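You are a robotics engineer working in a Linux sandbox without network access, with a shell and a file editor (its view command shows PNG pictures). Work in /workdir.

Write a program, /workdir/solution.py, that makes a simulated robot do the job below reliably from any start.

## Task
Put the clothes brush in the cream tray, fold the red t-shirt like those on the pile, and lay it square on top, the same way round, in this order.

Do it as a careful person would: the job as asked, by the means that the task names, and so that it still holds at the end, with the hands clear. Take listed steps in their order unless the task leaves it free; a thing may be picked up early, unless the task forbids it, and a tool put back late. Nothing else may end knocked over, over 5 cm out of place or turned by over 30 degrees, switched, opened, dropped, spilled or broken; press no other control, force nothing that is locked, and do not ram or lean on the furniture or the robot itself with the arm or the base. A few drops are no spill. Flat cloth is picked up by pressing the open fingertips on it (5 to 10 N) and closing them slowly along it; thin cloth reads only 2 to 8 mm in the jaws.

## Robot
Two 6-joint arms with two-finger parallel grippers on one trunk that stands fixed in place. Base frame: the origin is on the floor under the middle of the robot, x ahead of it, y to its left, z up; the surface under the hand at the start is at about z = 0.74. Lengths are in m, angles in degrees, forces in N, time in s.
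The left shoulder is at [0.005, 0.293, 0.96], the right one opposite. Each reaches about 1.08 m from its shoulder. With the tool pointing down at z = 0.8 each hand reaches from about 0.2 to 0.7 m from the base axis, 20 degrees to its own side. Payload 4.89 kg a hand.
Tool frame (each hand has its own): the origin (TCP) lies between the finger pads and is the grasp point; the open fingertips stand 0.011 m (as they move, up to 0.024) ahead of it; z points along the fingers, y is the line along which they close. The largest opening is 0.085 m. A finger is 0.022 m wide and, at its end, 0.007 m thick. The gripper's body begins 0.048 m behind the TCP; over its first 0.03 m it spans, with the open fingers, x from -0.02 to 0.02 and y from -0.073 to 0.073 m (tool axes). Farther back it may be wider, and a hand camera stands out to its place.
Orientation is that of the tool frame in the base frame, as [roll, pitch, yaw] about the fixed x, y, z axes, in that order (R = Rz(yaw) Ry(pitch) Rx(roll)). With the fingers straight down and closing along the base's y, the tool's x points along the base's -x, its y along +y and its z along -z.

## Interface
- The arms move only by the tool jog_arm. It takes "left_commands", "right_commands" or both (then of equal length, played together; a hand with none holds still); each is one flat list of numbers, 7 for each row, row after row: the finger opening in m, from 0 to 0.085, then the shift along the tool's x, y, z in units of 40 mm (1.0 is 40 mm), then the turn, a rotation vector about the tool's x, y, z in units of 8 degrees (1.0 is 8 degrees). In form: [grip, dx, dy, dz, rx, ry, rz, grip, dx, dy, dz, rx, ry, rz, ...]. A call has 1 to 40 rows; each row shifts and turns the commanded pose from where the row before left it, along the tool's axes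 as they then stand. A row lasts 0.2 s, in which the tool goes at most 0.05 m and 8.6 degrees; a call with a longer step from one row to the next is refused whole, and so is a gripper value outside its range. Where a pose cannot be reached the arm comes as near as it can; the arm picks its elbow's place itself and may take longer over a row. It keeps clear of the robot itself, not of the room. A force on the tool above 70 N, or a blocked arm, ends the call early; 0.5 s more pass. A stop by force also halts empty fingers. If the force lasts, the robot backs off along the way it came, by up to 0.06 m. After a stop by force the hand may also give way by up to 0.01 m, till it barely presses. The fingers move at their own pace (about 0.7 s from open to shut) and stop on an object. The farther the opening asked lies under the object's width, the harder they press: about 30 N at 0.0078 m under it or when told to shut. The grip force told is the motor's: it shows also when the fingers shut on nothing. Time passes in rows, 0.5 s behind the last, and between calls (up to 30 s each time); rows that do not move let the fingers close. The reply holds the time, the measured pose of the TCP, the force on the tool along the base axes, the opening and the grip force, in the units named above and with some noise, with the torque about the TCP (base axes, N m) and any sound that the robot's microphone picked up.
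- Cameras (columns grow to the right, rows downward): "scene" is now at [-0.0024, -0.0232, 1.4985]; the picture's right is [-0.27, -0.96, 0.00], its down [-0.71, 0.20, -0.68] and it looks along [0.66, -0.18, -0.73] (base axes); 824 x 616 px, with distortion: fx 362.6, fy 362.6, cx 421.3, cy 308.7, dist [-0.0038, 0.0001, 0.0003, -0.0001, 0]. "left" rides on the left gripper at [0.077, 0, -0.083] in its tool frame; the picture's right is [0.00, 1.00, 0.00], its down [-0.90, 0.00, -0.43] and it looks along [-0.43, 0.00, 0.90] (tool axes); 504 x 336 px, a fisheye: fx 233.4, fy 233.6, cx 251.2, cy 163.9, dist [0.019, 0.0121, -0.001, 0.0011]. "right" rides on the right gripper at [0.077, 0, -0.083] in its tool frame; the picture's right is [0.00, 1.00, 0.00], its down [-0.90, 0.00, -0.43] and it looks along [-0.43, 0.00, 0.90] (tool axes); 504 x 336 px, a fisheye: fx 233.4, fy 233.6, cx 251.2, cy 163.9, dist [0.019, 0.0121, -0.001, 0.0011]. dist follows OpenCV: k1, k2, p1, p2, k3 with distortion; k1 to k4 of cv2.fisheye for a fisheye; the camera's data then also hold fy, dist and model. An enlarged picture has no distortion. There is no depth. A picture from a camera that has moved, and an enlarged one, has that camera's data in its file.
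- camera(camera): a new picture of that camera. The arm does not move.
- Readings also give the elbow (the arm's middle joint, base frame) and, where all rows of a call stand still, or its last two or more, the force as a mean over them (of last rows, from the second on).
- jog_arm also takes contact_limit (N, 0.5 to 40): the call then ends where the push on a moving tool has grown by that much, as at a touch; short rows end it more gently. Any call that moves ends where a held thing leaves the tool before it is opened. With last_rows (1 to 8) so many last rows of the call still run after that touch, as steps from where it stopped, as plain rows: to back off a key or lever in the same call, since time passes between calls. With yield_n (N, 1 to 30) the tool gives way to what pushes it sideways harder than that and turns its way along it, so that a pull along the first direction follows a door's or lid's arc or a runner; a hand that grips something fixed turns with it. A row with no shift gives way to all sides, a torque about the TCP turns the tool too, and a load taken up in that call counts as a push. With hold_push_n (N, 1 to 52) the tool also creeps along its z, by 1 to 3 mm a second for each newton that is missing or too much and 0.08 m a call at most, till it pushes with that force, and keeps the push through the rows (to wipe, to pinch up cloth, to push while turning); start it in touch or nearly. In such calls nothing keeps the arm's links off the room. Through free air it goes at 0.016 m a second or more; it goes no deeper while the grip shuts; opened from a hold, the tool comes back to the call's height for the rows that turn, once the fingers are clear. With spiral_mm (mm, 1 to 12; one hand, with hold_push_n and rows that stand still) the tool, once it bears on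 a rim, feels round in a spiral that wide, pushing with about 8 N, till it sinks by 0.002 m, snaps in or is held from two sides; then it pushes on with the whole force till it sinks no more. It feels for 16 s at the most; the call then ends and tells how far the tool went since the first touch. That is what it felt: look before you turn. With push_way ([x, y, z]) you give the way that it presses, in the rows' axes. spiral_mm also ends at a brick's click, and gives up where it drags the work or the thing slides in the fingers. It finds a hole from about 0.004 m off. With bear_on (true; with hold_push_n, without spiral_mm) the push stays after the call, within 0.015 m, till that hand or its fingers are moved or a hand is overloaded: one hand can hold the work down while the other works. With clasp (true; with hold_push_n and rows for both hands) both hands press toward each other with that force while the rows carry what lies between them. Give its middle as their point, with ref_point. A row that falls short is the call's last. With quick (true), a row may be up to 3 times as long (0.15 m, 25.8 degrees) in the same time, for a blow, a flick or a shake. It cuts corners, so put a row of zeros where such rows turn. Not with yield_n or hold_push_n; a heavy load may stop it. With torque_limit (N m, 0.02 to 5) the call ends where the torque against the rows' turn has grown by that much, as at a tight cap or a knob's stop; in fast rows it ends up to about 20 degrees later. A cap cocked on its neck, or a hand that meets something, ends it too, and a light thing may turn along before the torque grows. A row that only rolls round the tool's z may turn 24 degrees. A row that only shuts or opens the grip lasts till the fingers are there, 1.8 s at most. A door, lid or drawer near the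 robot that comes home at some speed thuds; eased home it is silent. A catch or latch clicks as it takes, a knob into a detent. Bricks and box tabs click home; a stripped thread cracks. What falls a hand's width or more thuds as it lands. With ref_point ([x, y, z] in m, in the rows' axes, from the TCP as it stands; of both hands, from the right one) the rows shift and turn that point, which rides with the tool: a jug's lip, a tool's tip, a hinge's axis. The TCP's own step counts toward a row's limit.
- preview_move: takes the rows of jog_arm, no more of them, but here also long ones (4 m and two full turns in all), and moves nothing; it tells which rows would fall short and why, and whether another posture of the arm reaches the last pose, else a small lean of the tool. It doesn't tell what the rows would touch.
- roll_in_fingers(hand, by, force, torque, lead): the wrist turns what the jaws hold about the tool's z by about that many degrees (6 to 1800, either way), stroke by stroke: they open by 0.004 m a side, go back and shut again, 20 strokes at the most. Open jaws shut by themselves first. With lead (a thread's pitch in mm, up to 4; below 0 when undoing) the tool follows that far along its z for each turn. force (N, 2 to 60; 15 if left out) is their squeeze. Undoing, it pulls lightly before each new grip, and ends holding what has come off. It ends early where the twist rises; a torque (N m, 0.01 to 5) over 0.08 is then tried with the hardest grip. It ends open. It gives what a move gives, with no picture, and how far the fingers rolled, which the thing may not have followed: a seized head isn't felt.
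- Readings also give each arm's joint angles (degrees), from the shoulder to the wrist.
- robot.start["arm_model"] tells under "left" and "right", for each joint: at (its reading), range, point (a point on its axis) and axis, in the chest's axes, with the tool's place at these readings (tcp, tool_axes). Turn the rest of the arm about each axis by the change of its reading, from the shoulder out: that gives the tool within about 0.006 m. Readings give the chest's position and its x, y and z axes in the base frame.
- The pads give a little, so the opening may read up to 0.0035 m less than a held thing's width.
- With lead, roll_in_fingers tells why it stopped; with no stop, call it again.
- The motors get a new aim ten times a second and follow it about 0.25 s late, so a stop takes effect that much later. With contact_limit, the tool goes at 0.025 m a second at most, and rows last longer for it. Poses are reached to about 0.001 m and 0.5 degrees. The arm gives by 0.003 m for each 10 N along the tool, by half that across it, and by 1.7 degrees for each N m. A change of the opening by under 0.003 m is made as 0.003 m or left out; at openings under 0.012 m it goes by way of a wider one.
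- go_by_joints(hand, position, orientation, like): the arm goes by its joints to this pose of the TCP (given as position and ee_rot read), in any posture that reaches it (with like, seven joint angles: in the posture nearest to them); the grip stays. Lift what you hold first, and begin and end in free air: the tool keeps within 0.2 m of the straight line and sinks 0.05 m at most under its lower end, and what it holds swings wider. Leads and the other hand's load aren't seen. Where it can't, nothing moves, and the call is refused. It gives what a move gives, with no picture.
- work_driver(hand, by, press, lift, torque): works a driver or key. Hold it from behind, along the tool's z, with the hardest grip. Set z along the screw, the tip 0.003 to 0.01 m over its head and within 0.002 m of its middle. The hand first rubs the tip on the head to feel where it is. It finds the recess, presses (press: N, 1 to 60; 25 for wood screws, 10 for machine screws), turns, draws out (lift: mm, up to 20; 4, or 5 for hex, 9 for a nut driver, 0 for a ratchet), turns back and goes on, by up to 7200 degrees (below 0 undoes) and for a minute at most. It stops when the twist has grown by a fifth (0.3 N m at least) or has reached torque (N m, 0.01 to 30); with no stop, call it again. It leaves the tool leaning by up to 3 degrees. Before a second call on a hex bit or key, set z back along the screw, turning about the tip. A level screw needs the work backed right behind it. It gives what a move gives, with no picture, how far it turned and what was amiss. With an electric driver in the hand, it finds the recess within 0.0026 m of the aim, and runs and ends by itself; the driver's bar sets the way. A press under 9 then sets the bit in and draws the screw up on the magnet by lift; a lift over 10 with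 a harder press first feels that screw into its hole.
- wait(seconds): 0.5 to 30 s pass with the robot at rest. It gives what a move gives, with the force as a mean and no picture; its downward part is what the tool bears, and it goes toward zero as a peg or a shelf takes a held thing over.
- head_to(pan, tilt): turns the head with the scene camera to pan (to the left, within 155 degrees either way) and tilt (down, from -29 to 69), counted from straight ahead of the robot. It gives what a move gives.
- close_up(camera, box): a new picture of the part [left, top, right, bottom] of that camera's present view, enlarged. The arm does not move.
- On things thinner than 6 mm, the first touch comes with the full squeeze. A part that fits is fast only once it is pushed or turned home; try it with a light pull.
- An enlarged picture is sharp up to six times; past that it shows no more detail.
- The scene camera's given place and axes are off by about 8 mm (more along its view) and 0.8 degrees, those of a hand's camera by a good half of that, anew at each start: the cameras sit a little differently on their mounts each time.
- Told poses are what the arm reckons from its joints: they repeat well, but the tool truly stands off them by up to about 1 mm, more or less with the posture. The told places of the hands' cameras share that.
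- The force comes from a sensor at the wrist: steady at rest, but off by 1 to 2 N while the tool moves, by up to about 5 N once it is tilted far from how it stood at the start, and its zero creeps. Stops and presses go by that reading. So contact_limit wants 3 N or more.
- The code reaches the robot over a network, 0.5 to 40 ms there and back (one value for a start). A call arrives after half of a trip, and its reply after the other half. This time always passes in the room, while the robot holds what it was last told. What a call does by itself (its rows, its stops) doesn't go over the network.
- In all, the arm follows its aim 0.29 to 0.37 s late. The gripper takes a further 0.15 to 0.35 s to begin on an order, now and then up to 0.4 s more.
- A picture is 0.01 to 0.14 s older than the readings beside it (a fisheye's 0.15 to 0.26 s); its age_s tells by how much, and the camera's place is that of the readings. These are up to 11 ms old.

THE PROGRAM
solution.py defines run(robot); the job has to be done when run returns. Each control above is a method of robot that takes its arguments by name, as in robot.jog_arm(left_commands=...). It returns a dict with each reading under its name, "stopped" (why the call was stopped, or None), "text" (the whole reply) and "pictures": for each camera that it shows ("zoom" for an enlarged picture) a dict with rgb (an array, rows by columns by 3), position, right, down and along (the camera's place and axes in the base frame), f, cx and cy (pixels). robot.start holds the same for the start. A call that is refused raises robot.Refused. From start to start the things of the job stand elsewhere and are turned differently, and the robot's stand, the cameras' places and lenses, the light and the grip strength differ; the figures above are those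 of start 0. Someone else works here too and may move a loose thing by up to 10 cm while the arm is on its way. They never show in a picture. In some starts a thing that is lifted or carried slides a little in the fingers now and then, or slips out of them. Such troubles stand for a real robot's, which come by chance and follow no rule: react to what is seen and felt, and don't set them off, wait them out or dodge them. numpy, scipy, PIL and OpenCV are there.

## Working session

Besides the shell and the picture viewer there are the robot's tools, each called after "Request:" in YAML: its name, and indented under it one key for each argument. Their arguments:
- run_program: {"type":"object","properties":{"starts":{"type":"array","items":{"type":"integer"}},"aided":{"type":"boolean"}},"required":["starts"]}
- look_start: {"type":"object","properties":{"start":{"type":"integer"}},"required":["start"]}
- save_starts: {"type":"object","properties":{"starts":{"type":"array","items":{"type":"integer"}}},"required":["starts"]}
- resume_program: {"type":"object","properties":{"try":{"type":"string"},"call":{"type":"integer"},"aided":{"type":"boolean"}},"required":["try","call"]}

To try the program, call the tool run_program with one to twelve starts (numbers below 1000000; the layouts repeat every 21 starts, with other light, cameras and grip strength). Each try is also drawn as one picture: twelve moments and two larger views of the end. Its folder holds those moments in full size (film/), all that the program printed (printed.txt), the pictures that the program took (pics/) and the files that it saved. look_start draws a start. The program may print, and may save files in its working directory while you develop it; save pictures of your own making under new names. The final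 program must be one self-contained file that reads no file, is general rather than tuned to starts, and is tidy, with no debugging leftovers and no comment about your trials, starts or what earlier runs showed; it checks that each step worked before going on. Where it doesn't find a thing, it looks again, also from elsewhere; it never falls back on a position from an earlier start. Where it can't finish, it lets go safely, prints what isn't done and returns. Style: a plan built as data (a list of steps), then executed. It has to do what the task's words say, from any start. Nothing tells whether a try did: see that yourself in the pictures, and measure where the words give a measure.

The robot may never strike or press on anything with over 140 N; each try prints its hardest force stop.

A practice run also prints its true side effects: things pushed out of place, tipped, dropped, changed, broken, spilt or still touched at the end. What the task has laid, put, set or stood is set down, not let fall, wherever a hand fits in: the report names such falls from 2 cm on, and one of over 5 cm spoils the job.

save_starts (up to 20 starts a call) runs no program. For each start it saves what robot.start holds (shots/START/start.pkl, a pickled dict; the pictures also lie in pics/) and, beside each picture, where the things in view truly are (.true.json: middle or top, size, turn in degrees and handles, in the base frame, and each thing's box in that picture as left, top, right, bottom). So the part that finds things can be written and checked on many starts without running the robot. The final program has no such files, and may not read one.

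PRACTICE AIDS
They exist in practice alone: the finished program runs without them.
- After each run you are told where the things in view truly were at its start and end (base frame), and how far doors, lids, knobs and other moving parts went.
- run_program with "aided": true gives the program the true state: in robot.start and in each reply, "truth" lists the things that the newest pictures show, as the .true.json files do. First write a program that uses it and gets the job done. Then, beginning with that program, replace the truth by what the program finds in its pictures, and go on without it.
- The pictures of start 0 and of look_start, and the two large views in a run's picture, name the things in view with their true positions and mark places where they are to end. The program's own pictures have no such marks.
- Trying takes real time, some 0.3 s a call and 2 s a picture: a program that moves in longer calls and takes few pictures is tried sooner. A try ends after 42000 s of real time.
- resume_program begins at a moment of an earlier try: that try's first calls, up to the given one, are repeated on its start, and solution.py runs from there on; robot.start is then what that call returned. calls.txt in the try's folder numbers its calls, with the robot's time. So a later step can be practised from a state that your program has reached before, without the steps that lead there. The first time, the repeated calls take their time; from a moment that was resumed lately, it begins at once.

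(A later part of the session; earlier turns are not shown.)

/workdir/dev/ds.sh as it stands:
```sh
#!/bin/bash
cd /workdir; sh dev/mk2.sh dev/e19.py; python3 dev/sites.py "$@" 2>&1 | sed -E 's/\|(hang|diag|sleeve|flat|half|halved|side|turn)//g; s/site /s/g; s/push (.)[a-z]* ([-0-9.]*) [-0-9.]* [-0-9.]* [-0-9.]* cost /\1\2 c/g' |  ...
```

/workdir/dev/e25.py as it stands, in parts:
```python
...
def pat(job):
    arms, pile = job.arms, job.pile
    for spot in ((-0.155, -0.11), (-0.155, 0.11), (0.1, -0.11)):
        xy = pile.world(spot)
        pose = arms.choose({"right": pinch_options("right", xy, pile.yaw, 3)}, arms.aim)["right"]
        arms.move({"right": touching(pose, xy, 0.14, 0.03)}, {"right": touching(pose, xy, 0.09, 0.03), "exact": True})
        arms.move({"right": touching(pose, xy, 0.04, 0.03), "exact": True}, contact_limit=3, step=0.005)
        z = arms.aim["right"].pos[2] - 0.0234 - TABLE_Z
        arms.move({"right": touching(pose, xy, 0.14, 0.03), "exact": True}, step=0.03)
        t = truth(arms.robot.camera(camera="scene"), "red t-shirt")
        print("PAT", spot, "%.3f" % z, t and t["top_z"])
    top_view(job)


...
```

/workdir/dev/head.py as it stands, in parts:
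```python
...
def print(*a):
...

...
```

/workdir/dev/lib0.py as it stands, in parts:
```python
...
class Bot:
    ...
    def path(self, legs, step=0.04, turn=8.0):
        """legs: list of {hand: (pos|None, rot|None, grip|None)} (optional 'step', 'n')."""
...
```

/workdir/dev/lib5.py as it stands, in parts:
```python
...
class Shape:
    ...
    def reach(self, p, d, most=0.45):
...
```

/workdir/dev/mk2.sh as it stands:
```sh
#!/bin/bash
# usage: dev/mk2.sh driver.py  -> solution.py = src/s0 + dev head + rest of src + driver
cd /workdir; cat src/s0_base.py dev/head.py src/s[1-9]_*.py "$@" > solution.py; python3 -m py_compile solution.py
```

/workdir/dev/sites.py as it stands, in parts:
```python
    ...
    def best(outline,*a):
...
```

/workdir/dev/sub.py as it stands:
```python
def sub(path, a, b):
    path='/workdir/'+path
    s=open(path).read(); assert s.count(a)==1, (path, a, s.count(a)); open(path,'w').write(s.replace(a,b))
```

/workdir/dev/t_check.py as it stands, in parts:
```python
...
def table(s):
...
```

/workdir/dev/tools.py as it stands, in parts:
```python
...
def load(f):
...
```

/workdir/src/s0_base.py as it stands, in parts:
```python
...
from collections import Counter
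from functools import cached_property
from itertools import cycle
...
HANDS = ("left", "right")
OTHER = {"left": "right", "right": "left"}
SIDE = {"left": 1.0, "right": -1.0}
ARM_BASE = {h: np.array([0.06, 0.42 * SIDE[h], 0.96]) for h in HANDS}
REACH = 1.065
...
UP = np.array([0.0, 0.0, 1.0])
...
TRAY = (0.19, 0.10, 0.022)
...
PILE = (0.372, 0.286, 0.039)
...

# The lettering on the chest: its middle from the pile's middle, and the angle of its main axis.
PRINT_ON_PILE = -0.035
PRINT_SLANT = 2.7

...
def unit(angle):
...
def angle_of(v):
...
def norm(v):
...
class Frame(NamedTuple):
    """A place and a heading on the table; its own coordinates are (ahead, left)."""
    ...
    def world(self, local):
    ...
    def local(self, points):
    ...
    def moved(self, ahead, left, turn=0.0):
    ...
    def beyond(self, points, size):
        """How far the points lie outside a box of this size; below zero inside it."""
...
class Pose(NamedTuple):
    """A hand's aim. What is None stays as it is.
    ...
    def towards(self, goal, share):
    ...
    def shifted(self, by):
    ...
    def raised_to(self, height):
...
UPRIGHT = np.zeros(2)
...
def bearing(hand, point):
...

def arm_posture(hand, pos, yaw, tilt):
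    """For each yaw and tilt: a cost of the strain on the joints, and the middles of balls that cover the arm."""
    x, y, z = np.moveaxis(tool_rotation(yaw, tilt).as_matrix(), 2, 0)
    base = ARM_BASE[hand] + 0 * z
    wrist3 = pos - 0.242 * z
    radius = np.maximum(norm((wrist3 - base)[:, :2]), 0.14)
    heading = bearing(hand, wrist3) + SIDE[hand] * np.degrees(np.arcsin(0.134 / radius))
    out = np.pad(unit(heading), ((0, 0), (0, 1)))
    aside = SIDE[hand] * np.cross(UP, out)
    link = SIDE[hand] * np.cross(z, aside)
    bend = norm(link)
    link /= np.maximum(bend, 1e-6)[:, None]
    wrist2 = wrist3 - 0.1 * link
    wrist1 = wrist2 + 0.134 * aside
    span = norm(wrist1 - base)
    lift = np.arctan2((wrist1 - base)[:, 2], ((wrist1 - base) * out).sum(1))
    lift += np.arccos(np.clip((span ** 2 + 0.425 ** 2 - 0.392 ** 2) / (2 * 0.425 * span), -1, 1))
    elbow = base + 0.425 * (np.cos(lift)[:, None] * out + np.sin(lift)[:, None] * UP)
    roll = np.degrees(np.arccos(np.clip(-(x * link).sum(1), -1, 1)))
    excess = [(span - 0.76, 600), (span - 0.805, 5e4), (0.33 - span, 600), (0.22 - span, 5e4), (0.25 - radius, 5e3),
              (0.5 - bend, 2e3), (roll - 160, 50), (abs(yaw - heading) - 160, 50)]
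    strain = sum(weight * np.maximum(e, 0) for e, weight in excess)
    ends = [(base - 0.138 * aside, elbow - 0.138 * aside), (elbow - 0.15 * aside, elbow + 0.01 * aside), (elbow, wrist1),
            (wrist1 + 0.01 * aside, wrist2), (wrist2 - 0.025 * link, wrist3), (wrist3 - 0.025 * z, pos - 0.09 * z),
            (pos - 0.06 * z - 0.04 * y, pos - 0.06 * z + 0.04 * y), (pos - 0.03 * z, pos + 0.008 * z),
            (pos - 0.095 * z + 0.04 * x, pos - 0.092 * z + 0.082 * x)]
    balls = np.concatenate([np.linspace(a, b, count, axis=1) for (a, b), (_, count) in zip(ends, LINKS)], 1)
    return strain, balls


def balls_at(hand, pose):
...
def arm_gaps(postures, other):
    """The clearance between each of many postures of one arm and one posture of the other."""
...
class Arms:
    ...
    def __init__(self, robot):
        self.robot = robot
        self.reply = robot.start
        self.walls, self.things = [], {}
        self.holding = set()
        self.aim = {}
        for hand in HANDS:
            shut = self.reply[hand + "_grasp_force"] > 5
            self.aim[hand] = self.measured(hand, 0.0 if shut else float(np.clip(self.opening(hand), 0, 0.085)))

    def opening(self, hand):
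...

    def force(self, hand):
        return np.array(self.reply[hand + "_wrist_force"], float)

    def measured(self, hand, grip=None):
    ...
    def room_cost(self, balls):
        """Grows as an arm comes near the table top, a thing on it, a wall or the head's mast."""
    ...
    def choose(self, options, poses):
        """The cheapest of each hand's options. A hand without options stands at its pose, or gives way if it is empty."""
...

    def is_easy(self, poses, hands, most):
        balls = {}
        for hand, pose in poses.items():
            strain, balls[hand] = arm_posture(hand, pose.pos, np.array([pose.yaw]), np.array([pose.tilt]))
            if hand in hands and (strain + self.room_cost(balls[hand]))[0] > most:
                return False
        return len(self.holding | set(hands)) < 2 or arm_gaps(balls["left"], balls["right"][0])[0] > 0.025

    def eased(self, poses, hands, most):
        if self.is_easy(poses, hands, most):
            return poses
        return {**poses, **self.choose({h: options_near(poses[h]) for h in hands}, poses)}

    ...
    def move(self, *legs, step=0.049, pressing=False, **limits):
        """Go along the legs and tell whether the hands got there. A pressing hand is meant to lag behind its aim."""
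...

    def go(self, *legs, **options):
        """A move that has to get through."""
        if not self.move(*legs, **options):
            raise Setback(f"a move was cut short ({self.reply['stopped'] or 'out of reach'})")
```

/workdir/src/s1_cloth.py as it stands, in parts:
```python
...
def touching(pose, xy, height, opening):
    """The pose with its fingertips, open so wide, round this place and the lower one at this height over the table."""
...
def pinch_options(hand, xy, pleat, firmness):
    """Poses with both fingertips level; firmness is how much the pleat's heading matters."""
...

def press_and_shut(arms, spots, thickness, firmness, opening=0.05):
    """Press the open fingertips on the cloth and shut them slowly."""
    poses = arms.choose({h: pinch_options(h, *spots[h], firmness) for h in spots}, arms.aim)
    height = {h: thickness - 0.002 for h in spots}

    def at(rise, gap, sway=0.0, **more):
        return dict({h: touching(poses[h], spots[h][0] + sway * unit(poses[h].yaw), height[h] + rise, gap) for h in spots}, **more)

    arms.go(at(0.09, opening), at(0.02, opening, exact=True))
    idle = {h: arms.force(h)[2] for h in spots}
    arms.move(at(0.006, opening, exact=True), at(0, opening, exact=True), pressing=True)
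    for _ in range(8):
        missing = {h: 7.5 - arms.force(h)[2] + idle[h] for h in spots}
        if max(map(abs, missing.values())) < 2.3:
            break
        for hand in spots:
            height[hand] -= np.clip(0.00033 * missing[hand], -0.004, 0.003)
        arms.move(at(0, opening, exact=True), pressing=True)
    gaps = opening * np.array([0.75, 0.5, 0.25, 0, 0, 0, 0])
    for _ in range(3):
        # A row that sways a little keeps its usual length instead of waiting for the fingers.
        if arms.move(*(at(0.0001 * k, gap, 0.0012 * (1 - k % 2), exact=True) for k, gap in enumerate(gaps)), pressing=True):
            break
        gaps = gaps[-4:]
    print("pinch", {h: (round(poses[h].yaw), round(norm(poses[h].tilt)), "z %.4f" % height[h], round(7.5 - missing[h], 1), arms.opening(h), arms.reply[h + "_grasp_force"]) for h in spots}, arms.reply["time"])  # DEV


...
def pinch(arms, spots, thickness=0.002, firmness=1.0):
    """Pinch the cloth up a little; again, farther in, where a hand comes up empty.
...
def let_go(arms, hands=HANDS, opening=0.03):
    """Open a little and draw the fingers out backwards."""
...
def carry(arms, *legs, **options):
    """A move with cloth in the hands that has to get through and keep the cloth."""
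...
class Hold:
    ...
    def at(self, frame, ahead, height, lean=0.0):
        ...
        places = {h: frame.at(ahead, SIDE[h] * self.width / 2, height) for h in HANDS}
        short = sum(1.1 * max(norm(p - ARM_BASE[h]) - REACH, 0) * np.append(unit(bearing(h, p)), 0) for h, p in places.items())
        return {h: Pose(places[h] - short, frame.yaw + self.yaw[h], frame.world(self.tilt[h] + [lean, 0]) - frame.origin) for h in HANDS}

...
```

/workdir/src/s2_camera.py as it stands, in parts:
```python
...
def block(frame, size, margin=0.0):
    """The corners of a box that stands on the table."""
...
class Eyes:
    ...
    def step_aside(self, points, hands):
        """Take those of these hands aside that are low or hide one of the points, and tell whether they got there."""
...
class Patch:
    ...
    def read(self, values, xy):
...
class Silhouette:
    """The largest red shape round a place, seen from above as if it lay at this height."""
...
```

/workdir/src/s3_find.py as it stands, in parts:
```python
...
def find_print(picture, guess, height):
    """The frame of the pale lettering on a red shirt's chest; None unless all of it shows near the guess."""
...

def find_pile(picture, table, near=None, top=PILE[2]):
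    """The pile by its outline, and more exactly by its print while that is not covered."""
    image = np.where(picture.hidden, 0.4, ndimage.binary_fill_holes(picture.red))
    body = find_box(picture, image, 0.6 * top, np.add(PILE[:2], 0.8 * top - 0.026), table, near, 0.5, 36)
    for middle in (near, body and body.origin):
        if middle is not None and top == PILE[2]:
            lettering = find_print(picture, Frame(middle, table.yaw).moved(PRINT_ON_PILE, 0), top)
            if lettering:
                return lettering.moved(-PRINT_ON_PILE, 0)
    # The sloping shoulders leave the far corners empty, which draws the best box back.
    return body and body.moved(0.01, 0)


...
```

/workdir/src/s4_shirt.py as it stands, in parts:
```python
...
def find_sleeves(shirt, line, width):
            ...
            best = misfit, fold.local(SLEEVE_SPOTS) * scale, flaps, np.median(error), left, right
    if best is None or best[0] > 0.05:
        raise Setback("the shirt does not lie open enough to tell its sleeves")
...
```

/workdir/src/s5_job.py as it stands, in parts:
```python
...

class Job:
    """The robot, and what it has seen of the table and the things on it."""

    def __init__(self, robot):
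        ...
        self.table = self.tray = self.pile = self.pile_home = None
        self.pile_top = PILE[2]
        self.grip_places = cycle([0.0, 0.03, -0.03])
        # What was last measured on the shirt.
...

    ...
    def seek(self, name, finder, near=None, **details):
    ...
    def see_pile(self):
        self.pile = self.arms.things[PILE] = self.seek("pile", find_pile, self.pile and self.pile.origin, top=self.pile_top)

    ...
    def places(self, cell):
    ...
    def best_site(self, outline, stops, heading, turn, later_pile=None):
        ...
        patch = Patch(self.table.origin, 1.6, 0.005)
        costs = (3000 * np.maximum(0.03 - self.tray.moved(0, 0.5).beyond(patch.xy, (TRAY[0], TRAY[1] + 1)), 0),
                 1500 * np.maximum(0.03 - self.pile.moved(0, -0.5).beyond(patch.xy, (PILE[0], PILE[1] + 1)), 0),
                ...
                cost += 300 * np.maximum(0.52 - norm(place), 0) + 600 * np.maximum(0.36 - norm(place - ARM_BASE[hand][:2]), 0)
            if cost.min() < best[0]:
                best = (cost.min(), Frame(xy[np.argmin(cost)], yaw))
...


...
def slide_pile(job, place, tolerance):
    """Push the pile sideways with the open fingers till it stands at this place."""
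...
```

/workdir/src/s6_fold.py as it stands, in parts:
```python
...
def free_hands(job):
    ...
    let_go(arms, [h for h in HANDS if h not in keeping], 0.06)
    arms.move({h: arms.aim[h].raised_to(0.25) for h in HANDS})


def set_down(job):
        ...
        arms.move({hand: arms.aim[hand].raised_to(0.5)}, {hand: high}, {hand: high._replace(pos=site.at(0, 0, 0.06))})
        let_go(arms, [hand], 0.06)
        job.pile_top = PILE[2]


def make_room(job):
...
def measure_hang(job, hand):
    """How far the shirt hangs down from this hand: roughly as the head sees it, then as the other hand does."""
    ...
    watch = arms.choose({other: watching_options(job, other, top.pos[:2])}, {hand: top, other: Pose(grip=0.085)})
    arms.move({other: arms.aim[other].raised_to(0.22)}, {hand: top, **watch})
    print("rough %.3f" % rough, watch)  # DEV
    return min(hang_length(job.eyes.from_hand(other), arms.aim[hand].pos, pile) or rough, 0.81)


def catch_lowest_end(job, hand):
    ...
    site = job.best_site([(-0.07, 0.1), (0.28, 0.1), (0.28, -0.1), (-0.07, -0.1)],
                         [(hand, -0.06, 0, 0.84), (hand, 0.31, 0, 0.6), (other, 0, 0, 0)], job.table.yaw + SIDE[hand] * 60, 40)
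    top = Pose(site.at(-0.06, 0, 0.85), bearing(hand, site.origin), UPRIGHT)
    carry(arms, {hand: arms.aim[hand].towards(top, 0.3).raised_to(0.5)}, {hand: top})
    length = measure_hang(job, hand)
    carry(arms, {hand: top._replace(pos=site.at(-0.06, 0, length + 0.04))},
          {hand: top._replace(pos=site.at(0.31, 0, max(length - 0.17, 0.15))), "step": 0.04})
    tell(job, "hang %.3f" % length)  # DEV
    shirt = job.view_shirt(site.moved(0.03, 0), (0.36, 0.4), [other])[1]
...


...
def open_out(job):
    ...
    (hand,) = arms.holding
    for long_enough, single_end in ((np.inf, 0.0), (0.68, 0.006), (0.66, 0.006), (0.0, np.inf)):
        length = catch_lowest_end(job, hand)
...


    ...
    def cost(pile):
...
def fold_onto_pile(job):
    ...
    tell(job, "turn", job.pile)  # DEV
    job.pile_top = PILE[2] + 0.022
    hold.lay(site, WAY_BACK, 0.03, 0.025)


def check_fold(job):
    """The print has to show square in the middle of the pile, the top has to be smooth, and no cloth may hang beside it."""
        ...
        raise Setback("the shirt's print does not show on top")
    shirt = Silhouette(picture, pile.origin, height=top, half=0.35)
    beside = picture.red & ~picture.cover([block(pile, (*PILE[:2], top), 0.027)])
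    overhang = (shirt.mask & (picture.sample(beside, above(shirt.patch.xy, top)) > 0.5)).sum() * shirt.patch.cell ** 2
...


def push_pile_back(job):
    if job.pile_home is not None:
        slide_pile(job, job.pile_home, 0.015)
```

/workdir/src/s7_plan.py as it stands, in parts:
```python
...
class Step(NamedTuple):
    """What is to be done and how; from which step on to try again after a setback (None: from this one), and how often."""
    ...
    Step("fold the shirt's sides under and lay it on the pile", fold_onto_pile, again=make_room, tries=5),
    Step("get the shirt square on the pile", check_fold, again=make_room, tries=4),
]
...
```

Request:
run_program:
  starts: [68,65,51]

```text
start 68: the program ran to its end; ended at 128 s after 72 calls; force stops 0; side effects: staff tee is still touched; picture: runs/036_start68/film.png
truly, at the start (base frame, m): clothes brush middle [0.608, -0.27, 0.794], turned -90.0 degrees; staff tray top [0.552, 0.564, 0.744], turned -91.0 degrees; red t-shirt middle [0.681, 0.138, 0.781], its own corners (two of the hem, then the upper outer ends) [[0.538, 0.15, 0.742], [0.677, 0.156, 0.741], [0.614, 0.044, 0.743], [0.595, 0.2, 0.741]], the middle of its top edge [0.819, 0.161, 0.749], 13% lying open; folded red t-shirt middle [0.635, -0.343, 0.769], turned -101.0 degrees; cream tray middle [0.552, 0.564, 0.751], turned -91.0 degrees; folded red t-shirt middle [0.649, -0.353, 0.749], turned -104.0 degrees
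truly, at the end (base frame, m): clothes brush middle [0.608, -0.27, 0.794], turned -90.0 degrees; staff tray top [0.552, 0.564, 0.744], turned -91.0 degrees; red t-shirt middle [0.621, 0.168, 0.763], its own corners (two of the hem, then the upper outer ends) [[0.565, 0.157, 0.742], [0.634, 0.134, 0.748], [0.585, 0.239, 0.741], [0.483, 0.419, 0.764]], the middle of its top edge [0.702, 0.23, 0.744], 27% lying open; cream tray middle [0.552, 0.564, 0.751], turned -91.0 degrees; folded red t-shirt middle [0.635, -0.343, 0.769], turned -101.0 degrees; folded red t-shirt middle [0.649, -0.353, 0.749], turned -104.0 degrees
cur 4.0/10 2.0/30 2.1s | up 4.0/8 2.0/30 | air [0.0] 4.0/9 2.0/31 0.8s True | up 4.0/9 2.0/31
wait 4.5/10 4.7/31 6.5s | up 4.5/9 4.5/30 | air [0.001, 0.0] 4.5/8 4.7/31 10.7s True | up 4.5/9 4.7/30
slow 4.0/29 6.7/12 2.6s | up 4.0/28 6.5/11 | air [0.0035, 0.0] 4.0/30 5.3/27 1.4s True | up 4.0/31 5.3/27
cur 4.0/30 7.3/21 2.1s | low [0.009, 0.0] 4.5/22 8.8/5 6.4s True | up 4.5/22 8.5/5
wait 5.3/7 7.3/26 6.3s | low [0.0035, 0.0] 4.0/31 7.3/26 1.9s True | up 4.0/31 7.3/25
cur 5.3/10 7.3/28 2.8s | up 4.5/30 6.7/26 | air [0.001, 0.0] 4.5/31 6.7/27 1.0s True | up 4.5/31 6.7/27
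slow 4.5/31 8.0/13 3.2s | table [0.009, 0.0] 4.5/20 7.3/25 2.7s True | up 4.5/20 7.3/25

start 65: the program ran to its end; ended at 133 s after 74 calls; force stops 0; side effects: staff tee is still touched; picture: runs/036_start65/film.png
truly, at the start (base frame, m): clothes brush middle [0.623, -0.282, 0.794], turned -85.0 degrees; staff tray top [0.577, 0.545, 0.744], turned -97.0 degrees; red t-shirt middle [0.687, 0.154, 0.781], its own corners (two of the hem, then the upper outer ends) [[0.569, 0.235, 0.742], [0.692, 0.172, 0.741], [0.582, 0.105, 0.743], [0.643, 0.25, 0.741]], the middle of its top edge [0.818, 0.104, 0.749], 13% lying open; cream tray middle [0.577, 0.545, 0.751], turned -97.0 degrees; folded red t-shirt middle [0.656, -0.353, 0.769], turned -96.0 degrees; folded red t-shirt middle [0.673, -0.362, 0.749], turned -99.0 degrees
truly, at the end (base frame, m): clothes brush middle [0.623, -0.282, 0.794], turned -85.0 degrees; staff tray top [0.577, 0.545, 0.744], turned -97.0 degrees; red t-shirt middle [0.613, 0.125, 0.76], its own corners (two of the hem, then the upper outer ends) [[0.5, 0.207, 0.742], [0.602, 0.128, 0.767], [0.544, 0.098, 0.741], [0.677, 0.424, 0.742]], the middle of its top edge [0.656, 0.138, 0.742], 25% lying open; cream tray middle [0.577, 0.545, 0.751], turned -97.0 degrees; folded red t-shirt middle [0.656, -0.353, 0.769], turned -96.0 degrees; folded red t-shirt middle [0.673, -0.362, 0.749], turned -99.0 degrees
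cur 3.1/29 9.3/18 2.2s | up 3.1/29 6.5/23 | air [0.0] 3.1/29 6.5/22 0.9s True | up 3.1/29 6.5/23
wait 4.3/6 7.1/26 6.3s | up 4.3/7 7.1/25 | air [0.001, 0.0] 4.3/6 7.1/25 10.7s True | up 4.3/6 7.1/26
slow 3.7/29 8.4/29 3.5s | up 3.7/29 8.1/28 | air [0.0035, 0.0] 3.7/29 8.1/29 1.3s True | up 3.7/29 8.1/29
cur 4.0/29 8.7/27 2.7s | low [0.009, 0.0] 4.0/28 8.4/24 4.7s True | up 4.0/29 8.4/24
wait 5.6/6 11.5/29 6.5s | low [0.0035, 0.0] 5.3/5 10.9/27 6.9s True | up 5.3/5 10.9/26
cur 4.3/29 11.2/29 2.1s | up 4.0/29 11.2/28 | air [0.001, 0.0] 4.0/29 11.2/28 1.0s True | up 4.0/28 11.2/28
slow 4.3/28 11.5/28 3.4s | table [0.009, 0.0] 4.7/18 11.2/28 3.1s True | up 4.7/18 11.2/29

start 51: the program ran to its end; ended at 111 s after 68 calls; force stops 0; side effects: staff tee is still touched; picture: runs/036_start51/film.png
truly, at the start (base frame, m): clothes brush middle [0.743, -0.421, 0.794], turned -97.0 degrees; staff tray top [0.615, 0.416, 0.744], turned -89.0 degrees; red t-shirt middle [0.665, -0.023, 0.781], its own corners (two of the hem, then the upper outer ends) [[0.524, 0.0, 0.742], [0.663, -0.005, 0.741], [0.591, -0.112, 0.743], [0.585, 0.044, 0.741]], the middle of its top edge [0.805, -0.012, 0.749], 13% lying open; cream tray middle [0.615, 0.416, 0.751], turned -89.0 degrees
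truly, at the end (base frame, m): clothes brush middle [0.743, -0.421, 0.794], turned -97.0 degrees; staff tray top [0.615, 0.416, 0.744], turned -89.0 degrees; red t-shirt middle [0.712, 0.041, 0.763], its own corners (two of the hem, then the upper outer ends) [[0.619, 0.024, 0.741], [0.703, -0.019, 0.759], [0.678, 0.068, 0.741], [0.749, 0.332, 0.746]], the middle of its top edge [0.792, 0.131, 0.742], 26% lying open; cream tray middle [0.615, 0.416, 0.751], turned -89.0 degrees; folded red t-shirt middle [0.761, -0.497, 0.769], turned -108.0 degrees; folded red t-shirt middle [0.772, -0.499, 0.749], turned -111.0 degrees
cur 4.8/28 0.0/23 2.3s | up 4.3/28 0.0/23 | air [0.0] 4.3/28 0.0/22 0.8s True | up 4.3/28 0.0/23
wait 5.6/20 0.0/21 2.5s | up 5.2/19 0.0/21 | air [0.001, 0.0] 5.2/19 0.0/21 1.1s True | up 5.2/19 0.0/21
slow 6.9/15 0.0/21 2.6s | up 6.0/13 0.0/21 | air [0.0035, 0.0] 6.0/12 0.0/23 6.3s True | up 6.0/13 0.0/23
cur 6.0/12 0.0/20 2.1s | low [0.009, 0.0] 5.6/21 0.0/22 1.9s True | up 5.2/21 0.0/22
wait 5.6/20 0.0/21 2.1s | low [0.0035, 0.0] 5.2/28 0.0/22 1.6s True | up 5.2/28 0.0/23
cur 6.4/14 0.0/23 2.0s | up 6.4/14 0.0/23 | air [0.001, 0.0] 6.4/14 0.0/22 10.7s True | up 6.4/13 0.0/23
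slow 6.0/19 0.0/20 3.3s | table [0.009, 0.0] 6.0/21 0.0/23 2.5s True | up 6.0/21 0.0/23
```

```bash
cd /workdir; sed -n '/== make_room/,$p' data/035/70/log.txt | grep -v "   print\|truth\|lifted" | cut -c1-230 | sed -E 's/the commanded pose.*//; s/Frame\(origin=array//; s/hand out of reach, approached as far as the arm can//' | head -48
```

```text
== make_room 74.6
   box [0.377 0.291] contrast 0.78 ([ 0.292, -0.809]), yaw=-46.25)
   box [0.377 0.291] contrast 0.80 ([ 0.294, -0.81 ]), yaw=-45.75)
push right -0.071 -0.000 0.0 30.0 cost 1
   box [0.377 0.291] contrast 0.80 ([ 0.245, -0.864]), yaw=-44.25)
== open_out 98.2
grab 0.11 area 0.059 0.0048 109.8
   site 13 ([ 0.574, -0.401]), yaw=-101.75)
rough 0.548 {'left': Pose(pos=array([0.517, 0.013, 0.96 ]), yaw=-81.75, tilt=array([  8.61 , -59.379]), grip=0.085)}
hang 0.512 t 121.9 real 481 | l [0.517, 0.012, 0.96] y-81 t[9.0, -59.0] F[0.4, 2.2, -3.0] o0.0851 g0.0 | r [0.51, -0.706, 1.083] y2 t[0.0, -0.0] F[-0.3, 0.3, -1.7] o0.0044 g29.1
pinch {'left': (-54, 20, 'z -0.0011', 5.9, 0.0044, 11.0)} 129.6
   site 272 ([ 0.472, -0.29 ]), yaw=23.25)
STOPPED 142.8 None ["right : row 20 (row 20: the arm would meet the robot's body; short by 0.006 m and 7.0 degrees)"]
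rough 0.780 {'right': Pose(pos=array([ 0.056, -0.219,  0.96 ]), yaw=-11.75, tilt=array([ 68.533, -14.255]), grip=0.085)}
hang 0.810 t 145.9 real 945 | l [0.738, -0.156, 1.368] y-60 t[56.0, -32.0] F[0.6, 1.1, -3.5] o0.0039 g28.3 | r [0.253, -0.424, 1.071] y-6 t[13.0, 2.0] F[-0.1, -0.1, -1.2] o0.0851 g0.1
STOPPED 146.8 None ["right : row 1 (row 1: the arm would meet the robot's body; short by 0.003 m and 7.0 degrees)"]
STOPPED 147.7 None ["right : row 1 (row 1: the arm would meet the robot's body; short by 0.003 m and 7.0 degrees)"]
STOPPED 149.2 None ["right : row 1 (row 1: the arm would meet the robot's body; short by 0.024 m and 7.0 degrees)"]
Could not open the shirt out: a move was cut short (out of reach).
failed t 149.2 real 994 | l [0.739, -0.156, 1.367] y-60 t[56.0, -32.0] F[0.7, 0.7, -3.6] o0.0039 g28.6 | r [0.253, -0.424, 1.071] y-6 t[13.0, 2.0] F[-0.3, 0.2, -1.2] o0.0504 g0.0
STOPPED 150.9 None ["right : row 3 (row 3: the arm can't take that pose from this posture; short by 0.012 m and 0.0 degrees)"]
STOPPED 151.7 stopped in row 1 (right hand): the arm was blocked (arm near the robot's body); 
== open_out 151.7
   site 272 ([ 0.472, -0.29 ]), yaw=23.25)
STOPPED 156.7 stopped in row 1 (right hand): the arm was blocked (arm near the robot's body); 
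rough 0.788 {'right': Pose(pos=array([ 0.056, -0.219,  0.96 ]), yaw=-11.75, tilt=array([ 68.533, -14.255]), grip=0.085)}
hang 0.810 t 160.7 real 1180 | l [0.737, -0.157, 1.367] y-60 t[56.0, -32.0] F[0.8, 1.0, -4.1] o0.0039 g28.5 | r [0.248, -0.426, 1.103] y-6 t[13.0, 2.0] F[-0.2, 0.7, -0.7] o0.0605 g0.0
STOPPED 162.4 stopped in row 3 (right hand): the arm was blocked (forearm on the robot's body); 
STOPPED 163.3 None ["right : row 1 (row 1: the arm would meet the robot's body; short by 0.003 m and 7.0 degrees)"]
STOPPED 164.8 None ["right : row 1 (row 1: the arm would meet the robot's body; short by 0.018 m and 6.0 degrees)"]
Could not open the shirt out: a move was cut short (out of reach).
failed t 164.8 real 1242 | l [0.74, -0.156, 1.361] y-60 t[56.0, -32.0] F[0.9, 0.8, -3.5] o0.0039 g28.8 | r [0.243, -0.434, 1.106] y-9 t[10.0, -1.0] F[-0.2, 0.9, -0.9] o0.0504 g0.1
STOPPED 165.7 stopped in row 1 (right hand): the arm was blocked (forearm on the robot's body); 
STOPPED 166.6 None ["right : row 1 (row 1: the arm would meet the robot's body; short by 0.003 m and 7.0 degrees)"]
== open_out 166.6
   site 272 ([ 0.472, -0.29 ]), yaw=23.25)
STOPPED 168.2 stopped in row 4 (right hand): the arm was blocked (forearm on the robot's body); 
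Could not open the shirt out: a move with the shirt was cut short (stopped in row 4 (right hand): the arm was blocked (forearm on the robot's body); 
failed t 168.2 real 1291 | l [0.667, -0.19, 1.407] y-60 t[55.0, -31.0] F[-0.3, 0.8, -4.7] o0.0039 g29.1 | r [0.242, -0.436, 1.107] y-9 t[11.0, -1.0] F[-0.7, 0.5, -0.6] o0.0605 g0.1
STOPPED 171.6 None ['right : row 1 (row 1: joint 2 at its end (1 is at the shoulder); short by 0.003 m and 8.0 degrees)']
   site 132 ([ 0.641, -0.28 ]), yaw=0)
== push_pile_back 179.0
STOPPED 179.9 None ['right : row 1 (row 1: joint 2 at its end (1 is at the shoulder); short by 0.003 m and 8.0 degrees)']
STOPPED 183.1 None ['right : row 1 (row 1: joint 2 at its end (1 is at the shoulder); short by 0.003 m and 8.0 degrees)']
   box [0.377 0.291] contrast 0.68 ([ 0.241, -0.863]), yaw=-46.25)
push right 0.070 0.000 0.0 20.0 cost 13
STOPPED 184.8 None ['right : row 1 (row 1: joint 2 at its end (1 is at the shoulder); short by 0.016 m and 4.0 degrees)']
STOPPED 186.1 None ['right : row 3 (row 3: joint 2 at its end (1 is at the shoulder); short by 0.002 m and 5.0 degrees)']
```

```bash
cd /workdir && python3 - <<'E'
import sys; sys.path.insert(0,'dev')
from sub import sub
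# 1. grip
sub('src/s0_base.py','''    def force(self, hand):''','''    def squeeze(self, hand):
        return self.reply[hand + "_grasp_force"]

    def force(self, hand):''')
sub('src/s0_base.py','''        self.aim = {}
        for hand in HANDS:
            shut = self.reply[hand + "_grasp_force"] > 5
            self.aim[hand] = self.measured(hand, 0.0 if shut else float(np.clip(self.opening(hand), 0, 0.085)))
''','''        self.aim = {h: self.measured(h, float(np.clip(self.opening(h), 0, 0.085))) for h in HANDS}
        self.aim = {h: p._replace(grip=0.0) if self.squeeze(h) > 2.5 else p for h, p in self.aim.items()}  # DEV
''')
sub('src/s1_cloth.py','''    height = {h: thickness - 0.002 for h in spots}

    def at(rise, gap, sway=0.0, **more):
        return dict({h: touching(poses[h], spots[h][0] + sway * unit(poses[h].yaw), height[h] + rise, gap) for h in spots}, **more)
''','''    height, loose = {h: thickness - 0.002 for h in spots}, list(spots)

    def at(rise, gap, sway=0.0, **more):
        return dict({h: touching(poses[h], spots[h][0] + sway * unit(poses[h].yaw), height[h] + rise, gap * (h in loose)) for h in spots}, **more)
''')
sub('src/s1_cloth.py','''    gaps = opening * np.array([0.75, 0.5, 0.25, 0, 0, 0, 0])
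    for _ in range(3):
        # A row that sways a little keeps its usual length instead of waiting for the fingers.
        if arms.move(*(at(0.0001 * k, gap, 0.0012 * (1 - k % 2), exact=True) for k, gap in enumerate(gaps)), pressing=True):
            break
        gaps = gaps[-4:]
''','''    # The fingers lock where they first meet resistance, so the pleat gets a moment to settle before they shut.
    gaps = [0.0375, 0.025, 0.015, 0.008, 0.008, 0.008, 0, 0, 0, 0]
    for _ in range(3):
        # A row that sways a little keeps its usual length instead of waiting for the fingers.
        shut = arms.move(*(at(0.00007 * k, gap, 0.0012 * (1 - k % 2), exact=True) for k, gap in enumerate(gaps)), pressing=True)
        loose, gaps = [h for h in loose if not shut or arms.squeeze(h) < 9], [0.012] + gaps[-6:]
        if not loose:
            break
        print("   loose", loose, shut, [(arms.opening(h), arms.squeeze(h)) for h in loose])  # DEV
''')
sub('src/s1_cloth.py','def press_and_shut(arms, spots, thickness, firmness, opening=0.05):','def press_and_shut(arms, spots, thickness, firmness):')
sub('src/s1_cloth.py','    height, loose = {h: thickness - 0.002 for h in spots}, list(spots)','    height, opening, loose = {h: thickness - 0.002 for h in spots}, 0.05, list(spots)')
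# 2. pats
sub('src/s6_fold.py','''def check_fold(job):''','''def pat_down(job):
    """Press the folded shirt's corners lightly, so that they lie flat."""
    arms, pile = job.arms, job.pile
    for xy in pile.world([(-0.155, -0.11), (-0.155, 0.11), (0.1, 0.11), (0.1, -0.11)]):
        pose = arms.choose({"right": pinch_options("right", xy, pile.yaw, 3)}, arms.aim)["right"]
        high, low, pressed = (touching(pose, xy, PILE[2] + height, 0.03) for height in (0.1, 0.05, 0.0))
        arms.go({"right": high}, {"right": low, "exact": True})
        arms.move({"right": pressed, "exact": True}, step=0.005, contact_limit=3)
        arms.move({"right": high, "exact": True}, step=0.03)


def check_fold(job):''')
sub('src/s6_fold.py','''    arms, pile = job.arms, job.pile
    for xy in pile.world''','''    arms, pile = job.arms, job.pile
    job.eyes.step_aside(block(pile, PILE), HANDS)
    for xy in pile.world''')
sub('src/s7_plan.py','''    Step("get the shirt square on the pile",''','''    Step("pat the folded shirt down", pat_down),
    Step("get the shirt square on the pile",''')
# 3. pile by the top shirt's print
sub('src/s3_find.py','''def find_pile(picture, table, near=None, top=PILE[2]):
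    """The pile by its outline, and more exactly by its print while that is not covered."""''','''def find_pile(picture, table, near, top, chest):
    """The pile by its outline, and more exactly by the top shirt's print if its frame on the pile (chest) is known."""''')
sub('src/s3_find.py','''        if middle is not None and top == PILE[2]:
            lettering = find_print(picture, Frame(middle, table.yaw).moved(PRINT_ON_PILE, 0), top)
            if lettering:
                return lettering.moved(-PRINT_ON_PILE, 0)
''','''        if middle is not None and chest:
            lettering = find_print(picture, Frame(middle, table.yaw).moved(*chest.origin), top)
            if lettering:
                return lettering.moved(0, 0, -chest.yaw).moved(*-chest.origin)
''')
sub('src/s5_job.py','''        self.pile_top = PILE[2]
''','''        self.pile_top, self.chest = BARE_PILE
''')
sub('src/s5_job.py','''self.seek("pile", find_pile, self.pile and self.pile.origin, top=self.pile_top)''','''self.seek("pile", find_pile, self.pile and self.pile.origin, top=self.pile_top, chest=self.chest)''')
sub('src/s5_job.py','''class Job:
''','''# The pile's height, and the frame of the lettering on it, without the shirt that is to be folded.
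BARE_PILE = PILE[2], Frame(np.array([-0.035, 0.0]), 0.0)


class Job:
''')
sub('src/s0_base.py','''# The lettering on the chest: its middle from the pile's middle, and the angle of its main axis.
PRINT_ON_PILE = -0.035
''','''# The angle of the main axis of the lettering on the chest.
''')
sub('src/s6_fold.py','''        let_go(arms, [hand], 0.06)
        job.pile_top = PILE[2]
''','''        let_go(arms, [hand], 0.06)
        job.pile_top, job.chest = BARE_PILE
''')
sub('src/s6_fold.py','''        job.pile_top = PILE[2]
        job.pinch({"right": (job.pile.world([-0.04, -0.1]), job.pile.yaw)}, thickness=PILE[2] + 0.005)
''','''        job.pile_top, job.chest = BARE_PILE
        job.pinch({"right": (job.pile.world([-0.04, -0.1]), job.pile.yaw)}, thickness=PILE[2] + 0.005)
''')
sub('src/s6_fold.py','''    job.pile_top = PILE[2] + 0.022
''','''    job.pile_top, job.chest = PILE[2] + 0.022, None
''')
sub('src/s6_fold.py','''    shirt = Silhouette(picture, pile.origin, height=top, half=0.35)
''','''    job.chest = Frame(pile.local(lettering.origin), lettering.yaw - pile.yaw)
    shirt = Silhouette(picture, pile.origin, height=top, half=0.35)
''')
sub('src/s6_fold.py','slide_pile(job, job.pile_home, 0.015)','slide_pile(job, job.pile_home, 0.018)')
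# 4. plausibility of the diagonal lay
sub('src/s4_shirt.py','if best is None or best[0] > 0.05:','if best is None or best[0] > 0.05 or abs(best[3]) > 0.1:')
E
grep -h "   fit" data/03[345]/*/log.txt | awk '{printf "%s/%s ", $2,$4}'; echo; python3 - <<'E'
import glob,re
for f in sorted(glob.glob('/workdir/data/03[345]/*/log.txt')):
    T=open(f).read()
    for part in T.split('== open_out')[1:]:
        hs=re.findall(r'^hang (\S+)',part,re.M); w=re.search(r'^taut (\S+)',part,re.M)
        if not w: continue
        fl=re.search(r'Could not (.*)',part); 
        if float(w[1])<0.735 or (fl and 'square on' not in fl[1] and 'lost' not in fl[1] and 'forced' not in fl[1]): print(f[14:20],' '.join(h[1:] for h in hs),'w',w[1],fl and fl[1][-38:])
E
```

```text
0.018/0.011 0.027/-0.060 0.040/-0.153 0.023/-0.074 0.031/-0.133 0.029/-0.124 0.024/-0.068 0.022/-0.058 0.027/-0.043 0.029/-0.066 0.020/-0.050 0.022/-0.073 0.014/-0.048 0.028/-0.115 0.024/-0.082 0.022/-0.068 0.027/-0.076 0.020/-0.062 0.030/-0.104 0.023/-0.069 0.031/-0.104 0.019/-0.046 0.023/-0.069 0.022/-0.046 0.027/-0.100 0.020/-0.070 0.019/-0.057 0.049/-0.206 0.039/-0.090 0.020/-0.059 0.023/-0.075 0.015/-0.062 0.021/-0.065 0.018/-0.079 0.018/-0.053 0.018/-0.047 0.021/-0.073 0.022/-0.063 0.018/-0.043 0.021/-0.061 0.022/-0.058 0.027/-0.090 0.026/-0.040 0.044/-0.142 0.017/-0.057 
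033/42 .524 .668 .672 w 0.680 None
033/43 .712 .732 w 0.733 irt flat: the shirt does not lie flat.
033/52 .504 .692 w 0.654  pile: the folded shirt is not smooth.
033/52 .700 .716 w 0.705 irt flat: the shirt does not lie flat.
033/57 .496 .708 w 0.682 the shirt's near edge is not straight.
033/57 .644 .704 w 0.713 None
033/60 .732 .720 w 0.707 the shirt's near edge is not straight.
034/47 .500 .712 w 0.729 the shirt's near edge is not straight.
034/47 .632 .748 w 0.719 forced: forced.
034/47 .440 .696 .716 w 0.713 irt flat: the shirt does not lie flat.
034/48 .592 .728 w 0.745 , or not as long as those on the pile.
034/51 .468 .732 w 0.704 None
034/54 .500 .708 w 0.642 None
035/63 .528 .700 w 0.689 shirt does not lie square on the pile.
035/63 .512 .696 w 0.671 : a move was cut short (out of reach).
035/63 .612 .740 w 0.749  the pile does not slide to its place.
035/64 .516 .724 w 0.746 , or not as long as those on the pile.
035/75 .484 .720 w 0.733  pile: the folded shirt is not smooth.
035/75 .428 .724 w 0.713 , or not as long as those on the pile.
035/75 .604 .632 .664 w 0.671  out: a sleeve lies under other cloth.
035/82 .496 .640 .652 .684 w 0.664  out: a sleeve lies under other cloth.
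```

```bash
cd /workdir && python3 - <<'E'
import sys, pickle; sys.path.insert(0,'dev')
from sub import sub
print([k for k in pickle.load(open('shots/7/start.pkl','rb')) if 'left' in k])
sub('src/s4_shirt.py','abs(best[3]) > 0.1:','abs(best[3]) > 0.16:')
sub('src/s6_fold.py','((np.inf, 0.0), (0.68, 0.006), (0.66, 0.006), (0.0, np.inf))','((np.inf, 0.0), (0.722, 0.006), (0.722, 0.006), (0.0, np.inf))')
sub('src/s0_base.py','(abs(yaw - heading) - 160, 50)]','(abs(yaw - heading) - 160, 50), (-SIDE[hand] * bearing(hand, wrist3) - 90, 50)]')
sub('src/s0_base.py','''    def is_easy(self, poses, hands, most):
        balls = {}
        for hand, pose in poses.items():
            strain, balls[hand] = arm_posture(hand, pose.pos, np.array([pose.yaw]), np.array([pose.tilt]))
            if hand in hands and (strain + self.room_cost(balls[hand]))[0] > most:
                return False
        return len(self.holding | set(hands)) < 2 or arm_gaps(balls["left"], balls["right"][0])[0] > 0.025

    def eased(self, poses, hands, most):
        if self.is_easy(poses, hands, most):
            return poses
''','''    def effort(self, hand, pose):
        strain, balls = arm_posture(hand, pose.pos, np.array([pose.yaw]), np.array([pose.tilt]))
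        return (strain + self.room_cost(balls))[0]

    def eased(self, poses, hands, most):
        """The poses, with these hands leant and turned if they take more than this effort or crowd each other."""
        apart = len(self.holding | set(hands)) < 2 or arm_gaps(balls_at("left", poses["left"])[None], balls_at("right", poses["right"]))[0] > 0.025
        if apart and all(self.effort(h, poses[h]) <= most for h in hands):
            return poses
''')
sub('src/s0_base.py','''    def go(self, *legs, **options):''','''    def unwind(self, hand):
        """Bring an arm that is stuck in its posture back, by its joints, to where it stood at first."""
        start = self.robot.start
        with suppress(self.robot.Refused):
            self.reply = self.robot.go_by_joints(hand=hand, position=list(start[hand + "_position"]), orientation=list(start[hand + "_ee_rot"]),
                                                 like=list(start[hand + "_joint angles"]))
            self.aim[hand] = self.measured(hand, self.aim[hand].grip)

    def go(self, *legs, **options):''')
sub('src/s0_base.py','from functools import','from contextlib import suppress\nfrom functools import')
sub('src/s6_fold.py','''    arms.move({h: arms.aim[h].raised_to(0.25) for h in HANDS})
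''','''    for hand in HANDS:
        if not arms.move({hand: arms.aim[hand].shifted(0.03 * UP * (hand not in keeping)).raised_to(0.25)}):
            arms.unwind(hand)
''')
sub('src/s6_fold.py','''    arms.move({other: arms.aim[other].raised_to(0.22)}, {hand: top, **watch})
    print("rough %.3f" % rough, watch)  # DEV
''','''    print("rough %.3f" % rough, "effort %.0f" % arms.effort(other, watch[other]), watch)  # DEV
    if arms.effort(other, watch[other]) > 150 or not arms.move({other: arms.aim[other].raised_to(0.22)}, {hand: top, **watch}):
        return min(rough - 0.02, 0.79)
''')
E
sh dev/ds.sh $(seq 0 19) | grep -- '!!\|arms\|reach'; for i in $(seq 0 19); do echo -n "$i:"; grep -h "^rough" /tmp/log$i.txt | awk '{printf "%s ", $4}'; done; echo; grep -h "^rough\|^hang" data/03[45]/*/log.txt | awk '/^rough/{r=$2} /^hang/{printf "%.0f/%.0f ", $2*100, (r-$2)*100}'
```

```text
['left_position', 'left_ee_rot', 'left_wrist_force', 'left_moment', 'left_opening', 'left_grasp_force', 'left_joint angles', 'left_elbow']
7 t 191 r-0.069 c2|s14|s282|s103|s55|!!{'arms': 1}|!!{'reach': 1, 'arms': 1}|s120|r0.359 c19|ov-0.09,0.27|r-0.290 c4 {}
11 t 171 r-0.079 c3|s19|s13|s103|s140|s139|r0.329 c103|ov0.04,-0.08|r-0.250 c4 {'arms': 1}
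0:0 0 1:0 0 2:0 0 3:0 0 4:0 0 5:0 0 6:0 0 7:0 227 8:0 0 9:0 0 10:0 0 11:0 0 12:0 0 13:0 0 14:0 0 15:0 0 16:0 0 17:0 0 18:5 0 19:0 0 
48/4 52/9 75/1 52/9 76/-9 50/2 71/0 63/-5 75/-1 44/0 70/8 72/-4 47/6 75/3 59/-3 73/2 56/-6 74/6 50/5 79/-1 76/-5 47/-3 73/-4 50/-2 71/-2 52/-13 75/-2 53/9 70/-7 51/-1 70/-3 61/10 74/1 52/-14 72/-0 58/-8 65/10 63/-19 76/10 50/-10 63/6 64/-19 68/-1 47/-7 56/15 62/-3 74/8 60/-5 72/-3 50/7 76/-6 49/6 78/10 62/-10 73/-5 66/1 74/-3 48/3 76/0 51/4 81/-3 81/-2 49/7 76/2 44/-3 68/0 61/-6 73/2 48/2 72/-4 43/-7 72/8 60/8 63/6 66/-3 50/4 64/5 65/0 68/8 62/6 76/0 
```

```bash
cd /workdir && cp -r src /tmp/src_before7 && python3 - <<'E'
import sys; sys.path.insert(0,'dev')
from sub import sub
sub('src/s6_fold.py','return min(rough - 0.02, 0.79)','return min(rough, 0.78)')
sub('src/s0_base.py','''def arm_posture(hand''','''def shortfall(hand, point):
    """The level step by which a point lies beyond the hand's reach."""
    way = point - ARM_BASE[hand]
    return max(norm(way[:2]) - np.sqrt(REACH ** 2 - way[2] ** 2), 0) * np.append(unit(angle_of(way)), 0)


def arm_posture(hand''')
sub('src/s1_cloth.py','sum(1.1 * max(norm(p - ARM_BASE[h]) - REACH, 0) * np.append(unit(bearing(h, p)), 0) for h, p in places.items())','sum(shortfall(h, places[h]) for h in HANDS)')
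sub('src/s6_fold.py','[(hand, -0.06, 0, 0.84), (hand, 0.31, 0, 0.6), (other, 0, 0, 0)]','[(hand, 0, 0, 0.76), (hand, 0.31, 0, 0.58), (other, 0, 0, 0)]')
sub('src/s6_fold.py','''    top = Pose(site.at(-0.06, 0, 0.85), bearing(hand, site.origin), UPRIGHT)
    carry(arms, {hand: arms.aim[hand].towards(top, 0.3).raised_to(0.5)}, {hand: top})
    length = measure_hang(job, hand)
    carry(arms, {hand: top._replace(pos=site.at(-0.06, 0, length + 0.04))},
          {hand: top._replace(pos=site.at(0.31, 0, max(length - 0.17, 0.15))), "step": 0.04})
''','''
    def over(ahead, height):
        place = site.at(ahead, 0, height)
        return Pose(place - shortfall(hand, place), bearing(hand, site.origin), UPRIGHT)

    carry(arms, {hand: arms.aim[hand].towards(over(-0.06, 0.85), 0.3).raised_to(0.5)}, {hand: over(-0.06, 0.85)})
    length = measure_hang(job, hand)
    carry(arms, {hand: over(-0.06, length + 0.04)}, {hand: over(0.31, max(length - 0.17, 0.15)), "step": 0.04})
''')
sub('src/s5_job.py','''        costs = (3000 * np.maximum(0.03 - self.tray.moved(0, 0.5).beyond(patch.xy, (TRAY[0], TRAY[1] + 1)), 0),''','''        costs = (3000 * np.clip(0.03 - self.tray.moved(0, 0.5).beyond(patch.xy, (TRAY[0], TRAY[1] + 1)), 0, 0.05),''')
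sub('src/s5_job.py','''            if cost.min() < best[0]:''','''                cost += 3000 * np.maximum(0.3 + 0.35 * height - norm(place - ARM_BASE[OTHER[hand]][:2]), 0)
                cost += 3000 * np.maximum(0.06 - self.tray.beyond(place, TRAY), 0) * (height < 0.045)
            if cost.min() < best[0]:''')
E
sh dev/ds.sh 7 11 0 6; grep site /tmp/log7.txt; grep '!!' /tmp/log7.txt | cut -c1-150
```

```text
7 t 74 r-0.069 c2|s12|s269|s261|s431 {}
Traceback (most recent call last):
  File "/workdir/dev/sites.py", line 40, in <module>
    for st in ('open_out','lay_flat','fold_in_half','check_halved','draw_pile_near','fold_onto_pile'): G[st](job)
                                                                                                       ~~~~~^^^^^
  File "<string>", line 1513, in lay_flat
  File "<string>", line 1066, in pinch
Setback: the cloth lies too near the tray to be pinched
   site 12 Frame(origin=array([ 0.641, -0.353]), yaw=-101.25)
   site 269 Frame(origin=array([ 0.695, -0.201]), yaw=48.75)
   site 261 Frame(origin=array([ 0.518, -0.425]), yaw=5)
   site 431 Frame(origin=array([ 0.524, -0.35 ]), yaw=10)
```

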